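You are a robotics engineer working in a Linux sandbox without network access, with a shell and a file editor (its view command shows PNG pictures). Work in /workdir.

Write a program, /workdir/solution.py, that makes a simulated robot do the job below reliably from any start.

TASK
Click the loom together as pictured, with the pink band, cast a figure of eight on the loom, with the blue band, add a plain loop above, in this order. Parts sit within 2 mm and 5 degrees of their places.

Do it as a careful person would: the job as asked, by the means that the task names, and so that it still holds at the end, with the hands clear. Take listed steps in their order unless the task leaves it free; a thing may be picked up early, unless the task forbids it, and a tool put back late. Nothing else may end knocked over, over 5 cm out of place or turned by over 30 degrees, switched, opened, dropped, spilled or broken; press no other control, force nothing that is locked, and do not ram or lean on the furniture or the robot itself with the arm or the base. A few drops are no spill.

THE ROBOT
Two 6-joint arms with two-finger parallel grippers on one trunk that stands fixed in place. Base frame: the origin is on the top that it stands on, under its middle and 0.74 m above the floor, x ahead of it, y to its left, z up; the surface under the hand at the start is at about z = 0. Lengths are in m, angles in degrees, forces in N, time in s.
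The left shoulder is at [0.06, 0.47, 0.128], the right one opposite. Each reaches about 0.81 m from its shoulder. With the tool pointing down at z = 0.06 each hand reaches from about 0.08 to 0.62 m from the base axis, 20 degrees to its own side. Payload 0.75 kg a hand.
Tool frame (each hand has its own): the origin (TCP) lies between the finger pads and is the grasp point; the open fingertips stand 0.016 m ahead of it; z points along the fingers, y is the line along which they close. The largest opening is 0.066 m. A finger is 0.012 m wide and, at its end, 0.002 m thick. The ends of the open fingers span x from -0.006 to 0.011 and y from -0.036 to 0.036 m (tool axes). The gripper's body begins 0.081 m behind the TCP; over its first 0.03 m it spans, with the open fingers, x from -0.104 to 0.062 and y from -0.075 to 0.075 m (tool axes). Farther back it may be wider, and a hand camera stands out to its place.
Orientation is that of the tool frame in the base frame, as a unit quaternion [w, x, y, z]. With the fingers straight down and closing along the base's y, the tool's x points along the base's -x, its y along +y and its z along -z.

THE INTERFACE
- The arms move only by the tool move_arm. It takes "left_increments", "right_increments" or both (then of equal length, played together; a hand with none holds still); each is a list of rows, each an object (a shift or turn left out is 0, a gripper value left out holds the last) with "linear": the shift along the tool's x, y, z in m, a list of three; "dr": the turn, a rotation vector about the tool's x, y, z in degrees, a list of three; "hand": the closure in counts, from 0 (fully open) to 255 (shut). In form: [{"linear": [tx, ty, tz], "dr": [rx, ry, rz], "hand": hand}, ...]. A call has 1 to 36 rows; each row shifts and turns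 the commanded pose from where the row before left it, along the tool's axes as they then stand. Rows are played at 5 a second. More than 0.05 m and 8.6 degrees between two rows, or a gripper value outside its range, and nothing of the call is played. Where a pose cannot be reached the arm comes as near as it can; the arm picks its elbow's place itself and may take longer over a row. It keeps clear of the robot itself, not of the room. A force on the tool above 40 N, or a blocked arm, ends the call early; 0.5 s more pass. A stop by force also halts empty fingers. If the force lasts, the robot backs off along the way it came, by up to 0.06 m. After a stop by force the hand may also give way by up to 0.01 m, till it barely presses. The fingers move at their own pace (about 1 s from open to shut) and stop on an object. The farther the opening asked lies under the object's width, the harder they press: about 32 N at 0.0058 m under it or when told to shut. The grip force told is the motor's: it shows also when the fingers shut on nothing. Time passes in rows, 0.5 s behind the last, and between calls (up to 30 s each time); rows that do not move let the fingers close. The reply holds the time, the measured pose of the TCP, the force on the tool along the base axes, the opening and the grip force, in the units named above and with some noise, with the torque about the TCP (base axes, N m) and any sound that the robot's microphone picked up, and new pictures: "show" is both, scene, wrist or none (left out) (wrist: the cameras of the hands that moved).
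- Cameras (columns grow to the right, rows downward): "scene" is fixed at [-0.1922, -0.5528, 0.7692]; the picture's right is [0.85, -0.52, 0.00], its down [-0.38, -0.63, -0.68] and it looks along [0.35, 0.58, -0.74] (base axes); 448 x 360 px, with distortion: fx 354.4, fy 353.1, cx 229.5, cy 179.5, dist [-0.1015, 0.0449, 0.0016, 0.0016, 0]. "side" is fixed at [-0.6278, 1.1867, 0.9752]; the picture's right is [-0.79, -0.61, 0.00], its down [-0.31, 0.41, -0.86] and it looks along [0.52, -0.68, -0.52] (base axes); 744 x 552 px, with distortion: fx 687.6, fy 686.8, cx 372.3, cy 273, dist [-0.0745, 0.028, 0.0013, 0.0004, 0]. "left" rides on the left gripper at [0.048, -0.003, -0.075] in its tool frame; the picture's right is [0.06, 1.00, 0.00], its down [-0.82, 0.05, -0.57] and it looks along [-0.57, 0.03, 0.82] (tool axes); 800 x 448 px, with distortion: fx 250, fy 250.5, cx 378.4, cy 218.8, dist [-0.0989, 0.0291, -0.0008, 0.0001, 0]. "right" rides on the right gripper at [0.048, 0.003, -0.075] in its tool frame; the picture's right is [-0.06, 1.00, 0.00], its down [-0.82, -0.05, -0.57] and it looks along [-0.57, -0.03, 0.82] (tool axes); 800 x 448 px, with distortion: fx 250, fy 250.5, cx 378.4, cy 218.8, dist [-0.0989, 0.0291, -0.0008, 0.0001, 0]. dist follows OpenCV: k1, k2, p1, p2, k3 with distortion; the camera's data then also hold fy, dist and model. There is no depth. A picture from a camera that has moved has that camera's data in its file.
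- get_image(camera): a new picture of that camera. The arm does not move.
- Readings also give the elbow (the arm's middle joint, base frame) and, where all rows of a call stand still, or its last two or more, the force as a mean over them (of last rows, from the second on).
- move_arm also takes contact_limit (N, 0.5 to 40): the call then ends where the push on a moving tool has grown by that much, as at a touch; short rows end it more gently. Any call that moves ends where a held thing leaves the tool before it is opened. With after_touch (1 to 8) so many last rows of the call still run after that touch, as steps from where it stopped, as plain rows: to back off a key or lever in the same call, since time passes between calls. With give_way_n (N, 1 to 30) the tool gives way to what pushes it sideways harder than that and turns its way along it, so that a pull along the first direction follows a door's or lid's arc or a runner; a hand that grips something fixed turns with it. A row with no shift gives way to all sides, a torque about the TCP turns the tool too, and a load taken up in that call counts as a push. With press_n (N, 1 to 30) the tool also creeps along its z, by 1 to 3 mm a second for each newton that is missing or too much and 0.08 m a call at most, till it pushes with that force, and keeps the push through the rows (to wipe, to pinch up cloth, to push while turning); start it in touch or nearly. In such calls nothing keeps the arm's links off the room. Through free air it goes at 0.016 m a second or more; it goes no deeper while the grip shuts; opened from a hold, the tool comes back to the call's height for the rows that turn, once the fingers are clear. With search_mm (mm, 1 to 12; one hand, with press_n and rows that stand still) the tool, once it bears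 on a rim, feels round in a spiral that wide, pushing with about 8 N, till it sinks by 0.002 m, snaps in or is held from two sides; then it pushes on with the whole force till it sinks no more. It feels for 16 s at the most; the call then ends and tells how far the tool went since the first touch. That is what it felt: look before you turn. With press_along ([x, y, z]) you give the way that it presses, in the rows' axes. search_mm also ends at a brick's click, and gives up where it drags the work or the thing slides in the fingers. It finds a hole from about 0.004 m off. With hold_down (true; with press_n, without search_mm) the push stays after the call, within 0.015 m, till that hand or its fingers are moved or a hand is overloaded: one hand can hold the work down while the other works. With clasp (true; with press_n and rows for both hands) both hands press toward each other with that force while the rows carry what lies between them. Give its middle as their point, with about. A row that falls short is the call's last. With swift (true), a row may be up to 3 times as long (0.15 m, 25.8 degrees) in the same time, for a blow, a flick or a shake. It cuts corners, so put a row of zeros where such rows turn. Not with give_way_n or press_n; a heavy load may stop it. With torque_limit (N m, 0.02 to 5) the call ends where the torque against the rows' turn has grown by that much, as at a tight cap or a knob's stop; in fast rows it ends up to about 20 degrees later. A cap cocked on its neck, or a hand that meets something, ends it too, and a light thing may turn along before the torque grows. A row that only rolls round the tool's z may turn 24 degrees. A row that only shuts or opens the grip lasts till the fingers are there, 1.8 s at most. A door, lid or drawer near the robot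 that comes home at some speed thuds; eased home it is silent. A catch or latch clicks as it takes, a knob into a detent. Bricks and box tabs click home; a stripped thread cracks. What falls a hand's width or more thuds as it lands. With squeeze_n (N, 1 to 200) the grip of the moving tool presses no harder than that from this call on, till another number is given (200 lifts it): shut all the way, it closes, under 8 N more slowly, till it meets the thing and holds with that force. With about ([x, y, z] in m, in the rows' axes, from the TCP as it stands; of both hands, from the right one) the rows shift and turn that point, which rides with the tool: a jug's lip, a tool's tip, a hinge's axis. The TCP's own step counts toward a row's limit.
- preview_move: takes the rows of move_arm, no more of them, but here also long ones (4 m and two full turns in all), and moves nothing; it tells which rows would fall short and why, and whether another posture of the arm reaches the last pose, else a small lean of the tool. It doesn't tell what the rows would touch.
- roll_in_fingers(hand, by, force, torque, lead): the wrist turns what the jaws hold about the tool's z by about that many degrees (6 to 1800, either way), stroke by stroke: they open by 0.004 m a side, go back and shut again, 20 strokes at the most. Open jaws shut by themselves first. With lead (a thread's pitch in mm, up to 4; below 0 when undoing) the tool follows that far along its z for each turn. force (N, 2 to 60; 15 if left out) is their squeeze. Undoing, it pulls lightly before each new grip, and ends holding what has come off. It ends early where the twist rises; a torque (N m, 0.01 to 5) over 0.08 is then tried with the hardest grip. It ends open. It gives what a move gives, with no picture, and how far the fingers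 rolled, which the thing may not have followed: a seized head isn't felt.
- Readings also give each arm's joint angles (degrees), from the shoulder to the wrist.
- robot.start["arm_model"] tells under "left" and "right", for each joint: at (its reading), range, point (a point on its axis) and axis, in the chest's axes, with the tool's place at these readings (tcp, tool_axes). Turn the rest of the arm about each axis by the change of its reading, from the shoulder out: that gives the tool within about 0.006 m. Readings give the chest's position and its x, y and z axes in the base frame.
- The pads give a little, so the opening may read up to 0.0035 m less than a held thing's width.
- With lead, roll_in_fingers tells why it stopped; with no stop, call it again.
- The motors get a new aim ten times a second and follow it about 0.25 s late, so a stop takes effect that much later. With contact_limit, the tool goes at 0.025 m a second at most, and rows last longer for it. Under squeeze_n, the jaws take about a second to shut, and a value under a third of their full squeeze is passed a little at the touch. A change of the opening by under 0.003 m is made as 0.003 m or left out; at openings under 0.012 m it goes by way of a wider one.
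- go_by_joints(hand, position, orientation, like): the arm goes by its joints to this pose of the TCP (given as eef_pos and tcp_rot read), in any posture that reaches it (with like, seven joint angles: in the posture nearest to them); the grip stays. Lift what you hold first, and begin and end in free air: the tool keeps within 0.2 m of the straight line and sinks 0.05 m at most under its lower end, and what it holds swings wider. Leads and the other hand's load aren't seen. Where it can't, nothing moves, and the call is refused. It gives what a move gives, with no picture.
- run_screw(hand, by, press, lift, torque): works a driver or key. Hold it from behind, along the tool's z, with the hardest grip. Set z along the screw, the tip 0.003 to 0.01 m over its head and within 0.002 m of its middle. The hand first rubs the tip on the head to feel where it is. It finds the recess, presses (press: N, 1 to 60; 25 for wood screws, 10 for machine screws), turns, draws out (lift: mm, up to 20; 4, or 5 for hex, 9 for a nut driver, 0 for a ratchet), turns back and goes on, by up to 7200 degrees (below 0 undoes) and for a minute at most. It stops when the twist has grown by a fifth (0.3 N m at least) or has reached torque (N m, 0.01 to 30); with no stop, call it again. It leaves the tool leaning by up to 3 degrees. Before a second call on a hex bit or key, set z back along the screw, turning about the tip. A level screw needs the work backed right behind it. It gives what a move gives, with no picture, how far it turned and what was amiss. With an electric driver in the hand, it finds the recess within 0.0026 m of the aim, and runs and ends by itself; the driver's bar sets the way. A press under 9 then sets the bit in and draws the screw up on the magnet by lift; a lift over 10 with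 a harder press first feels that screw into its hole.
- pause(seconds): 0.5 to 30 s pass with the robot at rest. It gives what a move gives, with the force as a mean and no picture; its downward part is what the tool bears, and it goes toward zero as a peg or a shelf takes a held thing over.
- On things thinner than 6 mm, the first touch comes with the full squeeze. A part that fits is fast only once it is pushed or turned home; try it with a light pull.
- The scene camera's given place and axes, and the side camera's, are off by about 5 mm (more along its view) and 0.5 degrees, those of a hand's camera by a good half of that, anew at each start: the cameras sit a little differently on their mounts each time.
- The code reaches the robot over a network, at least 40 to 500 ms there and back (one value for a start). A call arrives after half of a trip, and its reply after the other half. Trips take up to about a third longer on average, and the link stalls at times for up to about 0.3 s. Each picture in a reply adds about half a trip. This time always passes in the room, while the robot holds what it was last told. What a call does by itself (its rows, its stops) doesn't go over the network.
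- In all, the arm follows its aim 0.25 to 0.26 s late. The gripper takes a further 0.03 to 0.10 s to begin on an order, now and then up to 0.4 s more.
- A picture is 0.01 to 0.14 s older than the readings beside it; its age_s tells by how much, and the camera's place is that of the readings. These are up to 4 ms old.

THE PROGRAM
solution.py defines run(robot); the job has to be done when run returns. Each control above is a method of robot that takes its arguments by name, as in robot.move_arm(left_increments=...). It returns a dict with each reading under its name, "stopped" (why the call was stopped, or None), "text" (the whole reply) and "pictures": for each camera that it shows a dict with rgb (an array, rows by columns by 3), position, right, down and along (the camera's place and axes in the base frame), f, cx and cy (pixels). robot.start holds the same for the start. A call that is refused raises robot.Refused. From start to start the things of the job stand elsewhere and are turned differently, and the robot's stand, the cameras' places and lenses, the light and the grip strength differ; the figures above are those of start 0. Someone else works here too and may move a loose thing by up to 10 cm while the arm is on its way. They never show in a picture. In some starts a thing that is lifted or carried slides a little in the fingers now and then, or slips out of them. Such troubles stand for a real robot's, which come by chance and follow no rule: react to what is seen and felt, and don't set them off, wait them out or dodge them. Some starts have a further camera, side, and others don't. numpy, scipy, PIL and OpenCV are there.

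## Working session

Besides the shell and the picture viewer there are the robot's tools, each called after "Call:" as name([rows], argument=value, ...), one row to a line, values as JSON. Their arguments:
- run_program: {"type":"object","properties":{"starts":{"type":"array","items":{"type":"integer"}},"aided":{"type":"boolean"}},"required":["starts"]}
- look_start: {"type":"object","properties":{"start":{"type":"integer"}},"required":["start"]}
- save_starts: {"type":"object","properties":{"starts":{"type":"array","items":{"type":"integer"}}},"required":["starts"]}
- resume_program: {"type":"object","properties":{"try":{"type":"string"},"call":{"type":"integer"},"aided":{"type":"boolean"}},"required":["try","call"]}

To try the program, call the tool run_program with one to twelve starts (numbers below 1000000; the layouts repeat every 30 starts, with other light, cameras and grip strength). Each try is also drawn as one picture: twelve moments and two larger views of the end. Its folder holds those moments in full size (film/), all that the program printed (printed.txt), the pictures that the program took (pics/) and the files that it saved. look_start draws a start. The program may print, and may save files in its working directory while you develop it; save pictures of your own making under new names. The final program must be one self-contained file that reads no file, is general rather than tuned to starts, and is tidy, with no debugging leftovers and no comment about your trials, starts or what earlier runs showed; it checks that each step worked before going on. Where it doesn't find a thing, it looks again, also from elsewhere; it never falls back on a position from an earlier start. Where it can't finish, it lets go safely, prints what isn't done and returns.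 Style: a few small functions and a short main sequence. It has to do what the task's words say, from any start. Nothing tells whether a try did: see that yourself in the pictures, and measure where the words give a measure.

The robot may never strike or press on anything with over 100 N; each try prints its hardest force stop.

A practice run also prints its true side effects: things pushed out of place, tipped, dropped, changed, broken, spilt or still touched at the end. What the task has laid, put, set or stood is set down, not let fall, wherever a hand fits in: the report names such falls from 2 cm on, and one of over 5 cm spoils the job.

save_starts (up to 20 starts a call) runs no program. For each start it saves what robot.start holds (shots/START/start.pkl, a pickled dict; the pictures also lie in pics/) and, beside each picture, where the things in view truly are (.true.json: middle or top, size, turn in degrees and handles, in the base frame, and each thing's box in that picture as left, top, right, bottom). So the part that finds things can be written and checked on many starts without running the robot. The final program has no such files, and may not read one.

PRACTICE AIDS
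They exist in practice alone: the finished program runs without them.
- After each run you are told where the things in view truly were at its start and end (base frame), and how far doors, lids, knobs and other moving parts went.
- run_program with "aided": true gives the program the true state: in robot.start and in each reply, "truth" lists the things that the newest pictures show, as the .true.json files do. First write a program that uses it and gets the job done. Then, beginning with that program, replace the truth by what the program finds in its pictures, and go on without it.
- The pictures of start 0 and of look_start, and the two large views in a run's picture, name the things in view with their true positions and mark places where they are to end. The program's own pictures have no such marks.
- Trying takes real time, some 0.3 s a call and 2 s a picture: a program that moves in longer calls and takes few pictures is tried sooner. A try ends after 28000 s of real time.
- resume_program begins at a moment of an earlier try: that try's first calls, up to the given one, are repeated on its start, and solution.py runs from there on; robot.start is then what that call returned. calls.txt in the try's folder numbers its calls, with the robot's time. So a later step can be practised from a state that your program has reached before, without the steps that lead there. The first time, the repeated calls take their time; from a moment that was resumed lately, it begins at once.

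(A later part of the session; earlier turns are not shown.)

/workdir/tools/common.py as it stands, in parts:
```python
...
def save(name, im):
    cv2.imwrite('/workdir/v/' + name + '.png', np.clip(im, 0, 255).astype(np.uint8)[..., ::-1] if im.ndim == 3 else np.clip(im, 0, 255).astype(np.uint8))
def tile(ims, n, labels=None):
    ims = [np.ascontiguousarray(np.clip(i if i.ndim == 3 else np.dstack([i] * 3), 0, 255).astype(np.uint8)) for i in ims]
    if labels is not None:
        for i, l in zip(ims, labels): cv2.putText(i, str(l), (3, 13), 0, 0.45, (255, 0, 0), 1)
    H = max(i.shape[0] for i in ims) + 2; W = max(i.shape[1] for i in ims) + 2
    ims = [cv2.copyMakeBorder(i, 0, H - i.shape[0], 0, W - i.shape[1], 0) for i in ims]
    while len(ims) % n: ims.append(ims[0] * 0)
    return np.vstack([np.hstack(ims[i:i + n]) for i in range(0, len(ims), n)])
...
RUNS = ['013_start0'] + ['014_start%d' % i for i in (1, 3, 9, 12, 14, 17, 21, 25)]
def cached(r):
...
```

```bash
cd /workdir; cat tools/build.py tools/common.py tools/show.py tools/band.py tools/truth.py tools/t39.py tools/t33.py; ls; ls runs | tail -30; ls shots | head -40
```

```text
import sys,glob,re,base64,zlib
# build.py final | build.py dev [mainfile] [checkpoint.pkl]
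mode=sys.argv[1]
parts=sorted(glob.glob('/workdir/src/*.py'))
main=sys.argv[2] if len(sys.argv)>2 and sys.argv[2]!='-' else None
s=''.join(open(p).read() for p in parts)
if mode=='final':
    s=''.join(l for l in s.splitlines(True) if '#DBG' not in l)
    s=re.sub(r'\n{4,}','\n\n\n',s).rstrip()+'\n'
else:
    if main: s+='\n'+open(main).read()
    s+=open('/workdir/dev/hooks.py').read()
    if len(sys.argv)>3:
        s+="\nSTATE=%r\nBASE_CALL=%d\n"%(base64.b64encode(zlib.compress(open(sys.argv[3],'rb').read())).decode(),int(re.findall(r'ck_(\d+)',sys.argv[3])[0]))
    else: s+="\nSTATE=None\nBASE_CALL=0\n"
compile(s,'solution.py','exec')
open('/workdir/solution.py' if mode!='lib' else '/workdir/tools/lib.py','w').write(s)
import sys, pickle, glob, json, os
sys.path.insert(0, '/workdir/tools')
import numpy as np, cv2
import lib
from lib import *
np.set_printoptions(precision=2, suppress=True, linewidth=200)
def rundir(r):
    return '/workdir/runs/' + r if os.path.isdir('/workdir/runs/' + r) else sorted(glob.glob('/workdir/runs/%s*' % r))[-1]
def loadrun(r):
    d = rundir(r)
    log = pickle.load(open(d + '/log.pkl', 'rb'))
    pics = {s[0]: [f for f in sorted(glob.glob(d + '/pics/*_%s.png' % s), key=lambda f: int(os.path.basename(f).split('_')[0])) if not os.path.basename(f).startswith('000_')] for s in ('left', 'right')}
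    for k in pics:
        n = sum(st['name'][0] == k for st in log['views'])
        if log['views'] and len(pics[k]) > n and log.get('resumed', True): pics[k] = pics[k][len(pics[k]) - max([int(st['name'][1:]) for st in log['views'] if st['name'][0] == k] or [0]):]
    views = {}
    for st in log['views']:
        v = View.__new__(View); v.__dict__.update(st)
        a = Arm.__new__(Arm); a.__dict__.update(st['arm']); v.arm = a
        v.file = pics[v.name[0]][int(v.name[1:]) - 1]
        v.rgb = cv2.imread(v.file)[..., ::-1].astype(np.float32)
        views[v.name] = v
    return log, views
def loadck(r, n=None):
    d = rundir(r)
    fs = sorted(glob.glob(d + '/ck_*.pkl'), key=lambda f: int(f.split('_')[-1][:-4]))
    st = pickle.load(open(fs[-1] if n is None else (d + '/ck_%d.pkl' % n if n > 20 else fs[n]), 'rb'))
    sc = Scene.__new__(Scene); sc.loose = []; sc.seated = []; sc.__dict__.update(unpack(st['rest']) if 'fixed' in st['rest'] else st['rest']); sc.arms = []
    for x in st['arms']:
        a = Arm.__new__(Arm); a.__dict__.update(x); sc.arms.append(a)
    return sc
def ortho(v, frame, x0, x1, y0, y1, z, res, pose=None):
    X, Y = np.meshgrid(np.arange(x1, x0, -res), np.arange(y1, y0, -res), indexing='ij')
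    uv = np.float32(v.project(carry(frame, np.stack([X, Y, X * 0 + z], -1)), pose))
    return cv2.remap(v.rgb, uv[..., 0], uv[..., 1], cv2.INTER_CUBIC)
def save(name, im):
    cv2.imwrite('/workdir/v/' + name + '.png', np.clip(im, 0, 255).astype(np.uint8)[..., ::-1] if im.ndim == 3 else np.clip(im, 0, 255).astype(np.uint8))
def tile(ims, n, labels=None):
    ims = [np.ascontiguousarray(np.clip(i if i.ndim == 3 else np.dstack([i] * 3), 0, 255).astype(np.uint8)) for i in ims]
    if labels is not None:
        for i, l in zip(ims, labels): cv2.putText(i, str(l), (3, 13), 0, 0.45, (255, 0, 0), 1)
    H = max(i.shape[0] for i in ims) + 2; W = max(i.shape[1] for i in ims) + 2
    ims = [cv2.copyMakeBorder(i, 0, H - i.shape[0], 0, W - i.shape[1], 0) for i in ims]
    while len(ims) % n: ims.append(ims[0] * 0)
    return np.vstack([np.hstack(ims[i:i + n]) for i in range(0, len(ims), n)])
def crop(v, centre, half, scale, pts=None, pose=None, rot=True):
    """crop round a 3D point (or pixel), enlarged, with 3D points drawn"""
    c = v.project(np.array(centre, float), pose) if len(centre) == 3 else np.array(centre, float)
    hx, hy = (half, half) if np.isscalar(half) else half
    M = np.array([[scale, 0, (hx - c[0]) * scale], [0, scale, (hy - c[1]) * scale]], float)
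    im = np.clip(cv2.warpAffine(v.rgb, M, (int(2 * hx * scale), int(2 * hy * scale)), flags=cv2.INTER_CUBIC), 0, 255).astype(np.uint8)
    if pts is not None:
        for p in v.project(np.array(pts, float), pose):
            q = M @ np.r_[p, 1]; cv2.circle(im, (int(round(q[0] * 16)), int(round(q[1] * 16))), 16, (0, 255, 0), -1, cv2.LINE_AA, 4)
    return np.ascontiguousarray(im[::-1, ::-1]) if rot else im
def recal(r):
    """re-run the calibration of a run offline; gives scene and views sharing its arms"""
    log, V = loadrun(r); sc = loadck(r, 0)
    for a in sc.arms:
        a.offsets = np.zeros(6); a.stand = np.eye(4)
    A = {a.side: a for a in sc.arms}
    for v in V.values(): v.arm = A[v.arm.side]
    n = max(i for i, v in enumerate(V.values()) if v.name in [s[0] for s in log['extra']['sights']])
    views = list(V.values())[:n + 1]
    for v in V.values(): v.pose = v.arm.pose_at(v.joints) @ v.arm.mount
    sc.calibrate(views)
    for v in V.values(): v.pose = v.arm.pose_at(v.joints) @ v.arm.mount
    return log, V, sc, views
RUNS = ['013_start0'] + ['014_start%d' % i for i in (1, 3, 9, 12, 14, 17, 21, 25)]
def cached(r):
    f = '/workdir/v/cal_%s.pkl' % r
    if not os.path.exists(f):
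        log, V, sc, views = recal(r)
        for v in V.values(): v.rgb = np.uint8(v.rgb)
        pickle.dump((log, V, sc, views), open(f, 'wb'))
    log, V, sc, views = pickle.load(open(f, 'rb'))
    for v in V.values(): v.rgb = np.float32(v.rgb)
    sc.loose = []; sc.seated = []
    return log, V, sc, views
"""show.py run name1,name2.. [half] [scale] [ncol]: crops round the fingertips"""
from common import *
log,V=loadrun(sys.argv[1])
names=list(V) if sys.argv[2]=='all' else sys.argv[2].split(',')
half=eval(sys.argv[3]) if len(sys.argv)>3 else 80
scale=float(sys.argv[4]) if len(sys.argv)>4 else 2.5
n=int(sys.argv[5]) if len(sys.argv)>5 else 4
ims=[]
for k in names:
    v=V[k]; c=v.project(np.array([0.003,0,0.019]),v.arm.mount)
    ims.append(crop(v,c,half,scale) if half else v.rgb[::-1,::-1])
save('a',tile(ims,n,names))
"""band.py run names [scale] [ncol] [half]: crops round the two pegs"""
from common import *
log,V=loadrun(sys.argv[1]); sc=loadck('026_start0',478)
names=list(V) if sys.argv[2]=='all' else sys.argv[2].split(',')
scale=float(sys.argv[3]) if len(sys.argv)>3 else 4; n=int(sys.argv[4]) if len(sys.argv)>4 else 3
half=eval(sys.argv[5]) if len(sys.argv)>5 else (65,40)
A = log['extra'].get('A', sc.board @ flat(0.0167, -0.09, -90, 0.0373))
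pts=carry(A,np.concatenate([circle(x,3.3,0) for x in (0,20)]))
ims=[crop(V[k],carry(A,[0.014,0,-0.003]),half,scale,pts) for k in names]
T=dict(log['truth'])
for k in names:
    print(k,[(t['name'][0],(carry(inv(A),t['centre'])/MM).round(1).tolist(),t['top_z']) for t in T.get(V[k].call,[]) if 'band' in t['name']])
save('a',tile(ims,n,names))
import json,glob
def things(s):
    T={}
    for f in glob.glob(f'/workdir/shots/{s%30}/pics/*.true.json'):
        for t in json.load(open(f))['things']: T[(t['name'],tuple(t['centre']))]=t
    return list(T.values())
from common import *
def sat(x): return np.clip(x,0,1)*255
ims=[]
def add(v,c,half=(45,28),s=3):
    b,m=v.tints()
    pink=np.minimum(-b/0.3,m/0.5); blue=np.minimum((b-0.55)/0.4,(0.25-m)/0.2)
    import copy
    for im in (v.rgb,np.dstack([sat(pink),sat(blue)*0.6,sat(blue)])):
        w=copy.copy(v); w.rgb=np.float32(im); ims.append(crop(w,c,half,s))
log,V=loadrun('029_start0'); sc=loadck('026_start0',478); A=sc.board @ flat(0.0167, -0.09, -90, 0.0373)
for k in ('r9','r22','r29'): add(V[k],carry(A,[0.012,0,-0.005]))
for r in RUNS:
    log,V,sc,views=cached(r); p=carry(sc.board,[STAND,0,0.018])
    ok=[v for v in views if sample(v.free,v.project(carry(sc.board,[[STAND,s*0.03,0.018] for s in(-1,1)]))[None]).min()>0.99]
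    v=min(ok,key=lambda v:norm(v.pose[:3,3]-p)); add(v,p,(67,42),2)
save('a',tile(ims,6))
from common import *
import time
for g in Bar.peg_grips:
    T=ON_ITS_SIDE@g.pose; print(T[:3,2],T[:3,0],carry(T,[[-.0015,0,TIP[2]],[.0065,0,TIP[2]]]).ravel()*1e3, carry(T,HAND_HULL)[:,2].min(), carry(g.pose,HAND_HULL)[:,2].min())
for r in RUNS:
    log,V,sc,views=cached(r); t0=time.time(); sc.map_heights(views); find_parts(sc,views[:12]); t1=time.time()
    o=''
    for kind,seats in ((Cross,[(0,y,.0133) for y in (.09,.03,-.03,-.09)]),(Bar,[(x,y,.014) for x in (.0162,-.0162) for y in (.06,-.06)])):
        for s in seats:
            S=[sc.board@shift(*s)@turn('z',a+(90 if kind is Bar else 0)) for a in (0,180)]
            res=[]
            for p in sc.loose:
                if type(p) is kind:
                    try: res.append((plan(sc,p,S),p))
                    except Trouble: res.append(((9,None),p))
            if not res: o+=' none'; continue
            (n,m),p=min(res,key=lambda x:x[0][0]); o+=' '+''.join(str(x[0][0]) for x in res)+(m[0].side[0] if m else '')
            sc.loose.remove(p); p.pose=S[0]; sc.seated.append(p)
    print(r,'%.0fs %.0fs'%(t1-t0,time.time()-t1),o)
dev
pics
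runs
shots
solution.py
src
start0
tools
v
009_start0
009_start7
010_start7
011_start7
012_start7
013_start0
014_start1
014_start12
014_start14
014_start17
014_start21
014_start25
014_start3
014_start9
015_start0
015_start9
016_start0
017_start0
018_start0
019_start0
020_start0
021_start0
022_start0
023_start0
024_start0
025_start0
026_start0
027_start0
028_start0
029_start0
0
1
10
11
12
13
14
15
16
17
18
19
2
20
21
22
23
24
25
26
27
28
29
3
4
5
6
7
8
9
```

View /workdir/start0/pics/000_scene.png

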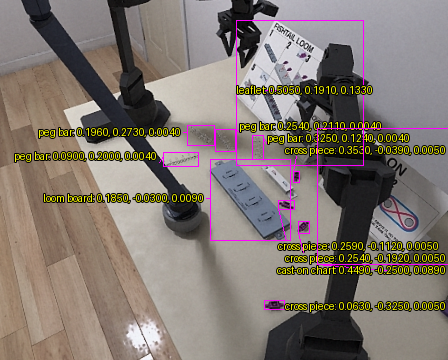

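```bash
cd /workdir && python3 tools/build.py lib && ls v | head -50; ls runs/013_start0/pics | head -40; cat runs/029_start0/printed.txt | head -80
```

```text
a.png
b.png
bars.pkl
c.png
cal5.pkl
cal5b.pkl
cal_013_start0.pkl
cal_014_start1.pkl
cal_014_start12.pkl
cal_014_start14.pkl
cal_014_start17.pkl
cal_014_start21.pkl
cal_014_start25.pkl
cal_014_start3.pkl
cal_014_start9.pkl
cross.pkl
fing.pkl
glob.pkl
glob2.pkl
m.png
m1.png
m2.png
o.txt
survey.txt
000_left.json
000_left.png
000_right.json
000_right.png
000_scene.json
000_scene.png
000_side.json
000_side.png
005_left.json
005_left.png
008_left.json
008_left.png
010_left.json
010_left.png
013_left.json
013_left.png
015_left.json
015_left.png
018_left.json
018_left.png
022_right.json
022_right.png
024_right.json
024_right.png
027_right.json
027_right.png
029_right.json
029_right.png
032_right.json
032_right.png
034_right.json
034_right.png
037_left.json
037_left.png
040_left.json
040_left.png
042_left.json
042_left.png
045_left.json
045_left.png
shut [-0.63 -1.17 -3.81] [-1.39 -2.49  0.66] 0.0019 [ -3.  74. -26.] r1
  tweak 302 [-0.2  -0.97  0.23]
above [ 3.26  0.29 30.87] [-1.01 -0.24 -0.58] 0.0019 [ 75.  25. -13.] r2
  ck band over A 497
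(2, 0, 14) [ 2.49  0.7  12.83] [0.82 0.28 1.18] 0.0019 [ 83.  23. -22.] r3
(2, 0, 4) [ 3.13 -0.21  2.97] [0.19 0.41 1.24] 0.0019 [ 87.  23. -26.] r4
(12, 0, 4) [12.72  0.39  3.44] [ 0.61 -0.12 -0.66] 0.0019 [ 88.  24. -28.] r5
(12, 0, 5) [12.76 -1.38  4.66] [ 1.27  2.23 -1.86] 0.0019 [88. 24. 31.] r6
(12, 0, 5) [11.86 -0.03  5.82] [ 1.61  1.31 -2.28] 0.0019 [89. 24. 92.] r7
(12, 0, 5) [12.38 -2.17  2.79] [-2.02 -1.9  -0.12] 0.0019 [ 88.  24. 152.] r8
(27, 0, 4) [26.76  0.21  3.9 ] [ 0.23  1.49 -0.36] 0.0019 [ 87.  25. 151.] r9
(27, 0, -3) [27.1   0.2  -2.68] [-1.44  0.59 -0.75] 0.0019 [ 92.  26. 146.] r10
(27, 0, -10) [ 27.53   0.36 -10.68] [0.61 0.99 1.62] 0.0019 [ 96.  26. 142.] r11
  ck behind B 519
open [ 28.86  -0.77 -13.11] [ 0.06 -0.45  0.94] 0.0038 [ 96.  26. 142.] r12
(31, 0, -9) [32.01 -0.4  -8.72] [ 1.83  2.69 -1.79] 0.0038 [ 94.  26. 143.] r13
(38, 0, -4) [38.43 -0.39 -2.83] [ 1.71  2.96 -1.85] 0.0038 [ 91.  27. 146.] r14
(38, 0, 30) [38.12 -0.29 30.73] [-0.28 -0.37 -2.29] 0.0038 [ 74.  28. 165.] r15
  ck cast 529
shut [-0.73 -1.37 -4.27] [-1.21 -1.98  0.45] 0.0019 [ -3.  66. -28.] r17
  tweak 303 [-0.15 -0.04 -0.  ]
above [ 2.51 -0.54 30.59] [-1.3  -1.17 -0.51] 0.0019 [ 73.  25. -11.] r18
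  ck band over A 546
(2, 0, 14) [ 2.57 -0.48 14.47] [ 1.88  2.67 -1.62] 0.0019 [ 81.  24. -20.] r19
(2, 0, 4) [2.2  0.13 3.19] [ 0.99  0.21 -0.67] 0.0019 [ 87.  24. -26.] r20
(12, 0, 4) [12.17 -0.69  4.4 ] [ 1.46  3.58 -1.75] 0.0019 [ 87.  25. -27.] r21
(27, 0, 4) [26.46 -0.1   4.83] [ 0.4   1.88 -0.36] 0.0019 [ 86.  26. -29.] r22
(27, 0, -3) [27.15 -0.06 -3.86] [-0.49  1.48  1.21] 0.0019 [ 91.  26. -34.] r23
(27, 0, -6) [26.5   0.54 -5.56] [0.16 2.29 0.03] 0.0019 [ 92.  26. -35.] r24
  ck behind B 566
open [27.6   1.79 -5.74] [ 0.39  0.15 -0.44] 0.0038 [ 92.  26. -35.] r25
(31, 0, -5) [32.46 -0.17 -4.77] [ 2.59  2.66 -1.54] 0.0038 [ 91.  27. -34.] r26
(38, 0, 0) [39.49 -0.76 -0.56] [ 2.09  3.14 -1.15] 0.0038 [ 88.  27. -32.] r27
(38, 0, 30) [39.57 -1.49 29.83] [-1.   -0.04 -2.43] 0.0038 [ 72.  28. -14.] r28
  ck cast 576
cpu 1
```

```bash
cd /workdir/tools && cat > t40.py <<'E'
from common import *
ims=[]
for r in RUNS[:4]:
    log,V,sc,views=cached(r)
    ims+= [V['l1'].rgb[::-1,::-1][::1,::1], V['r1'].rgb[::-1,::-1]]
save('a',tile([cv2.resize(i,None,fx=0.9,fy=0.9,interpolation=cv2.INTER_AREA) for i in ims[:4]],2))
E
python3 t40.py
```

```text
(no output)
```

View /workdir/v/a.png

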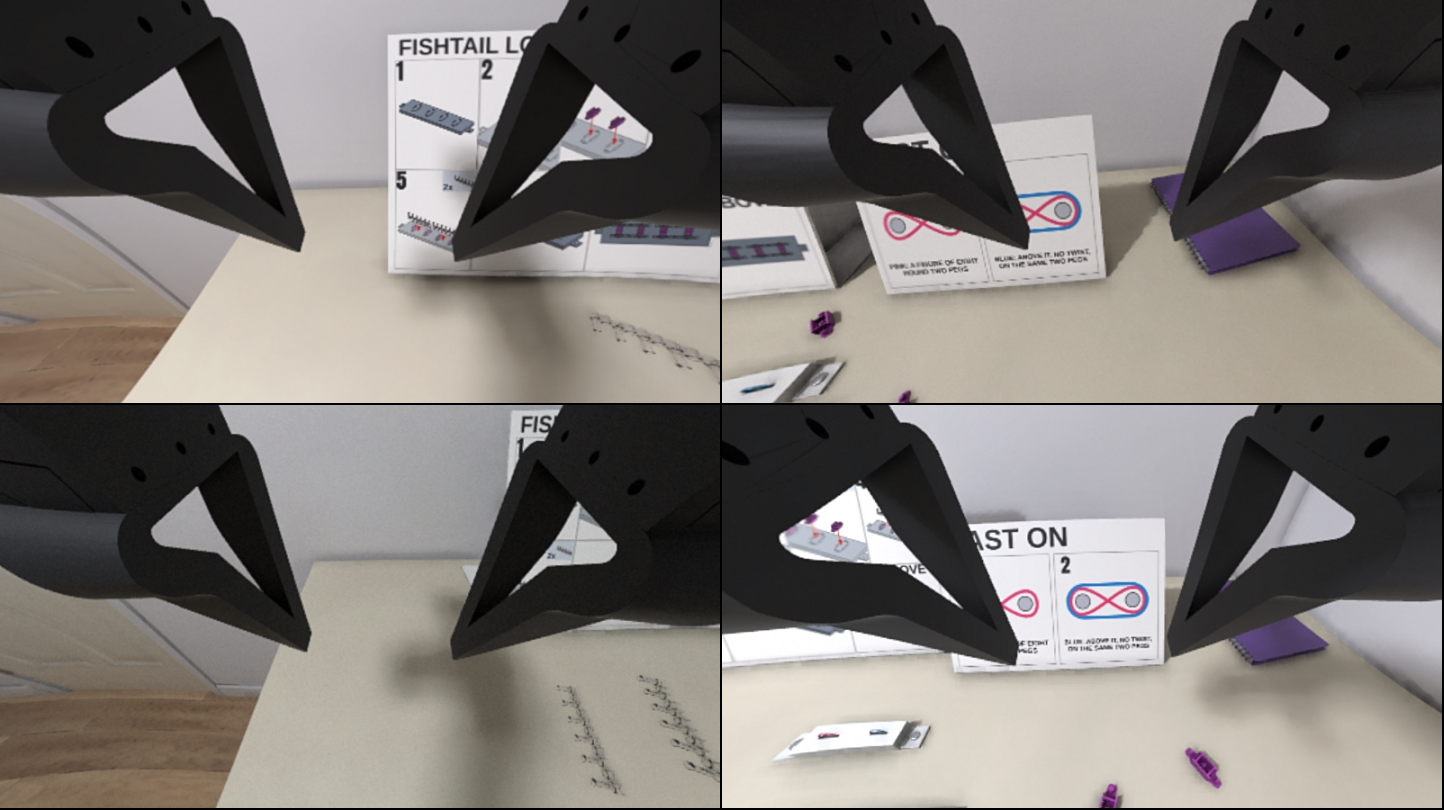

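```bash
cd /workdir/tools && python3 band.py 029_start0 r4,r5,r9,r11,r15,r16,r22,r28,r29 4 3 "(60,36)"
```

```text
r4 [('p', [-0.8, 2.8, -1.3], 0.042), ('b', [-61.9, 94.8, -22.3], 0.023)]
r5 [('p', [7.2, 2.8, 0.7], 0.043), ('b', [-61.9, 94.8, -22.3], 0.023)]
r9 [('p', [16.3, 1.8, 1.7], 0.043), ('b', [-61.9, 94.8, -22.3], 0.023)]
r11 [('p', [17.3, 1.8, -8.3], 0.031), ('b', [-61.9, 94.8, -22.3], 0.023)]
r15 [('p', [13.3, 1.8, -8.3], 0.03), ('b', [-61.9, 94.8, -22.3], 0.023)]
r16 [('p', [13.3, 1.8, -8.3], 0.03), ('b', [-61.9, 94.8, -22.3], 0.023)]
r22 [('p', [13.3, 1.8, -9.3], 0.03), ('b', [17.3, 1.8, 2.7], 0.045)]
r28 [('p', [13.3, 1.8, -9.3], 0.03), ('b', [12.3, 1.8, -5.3], 0.033)]
r29 [('p', [13.3, 1.8, -9.3], 0.03), ('b', [12.3, 1.8, -5.3], 0.033)]
```

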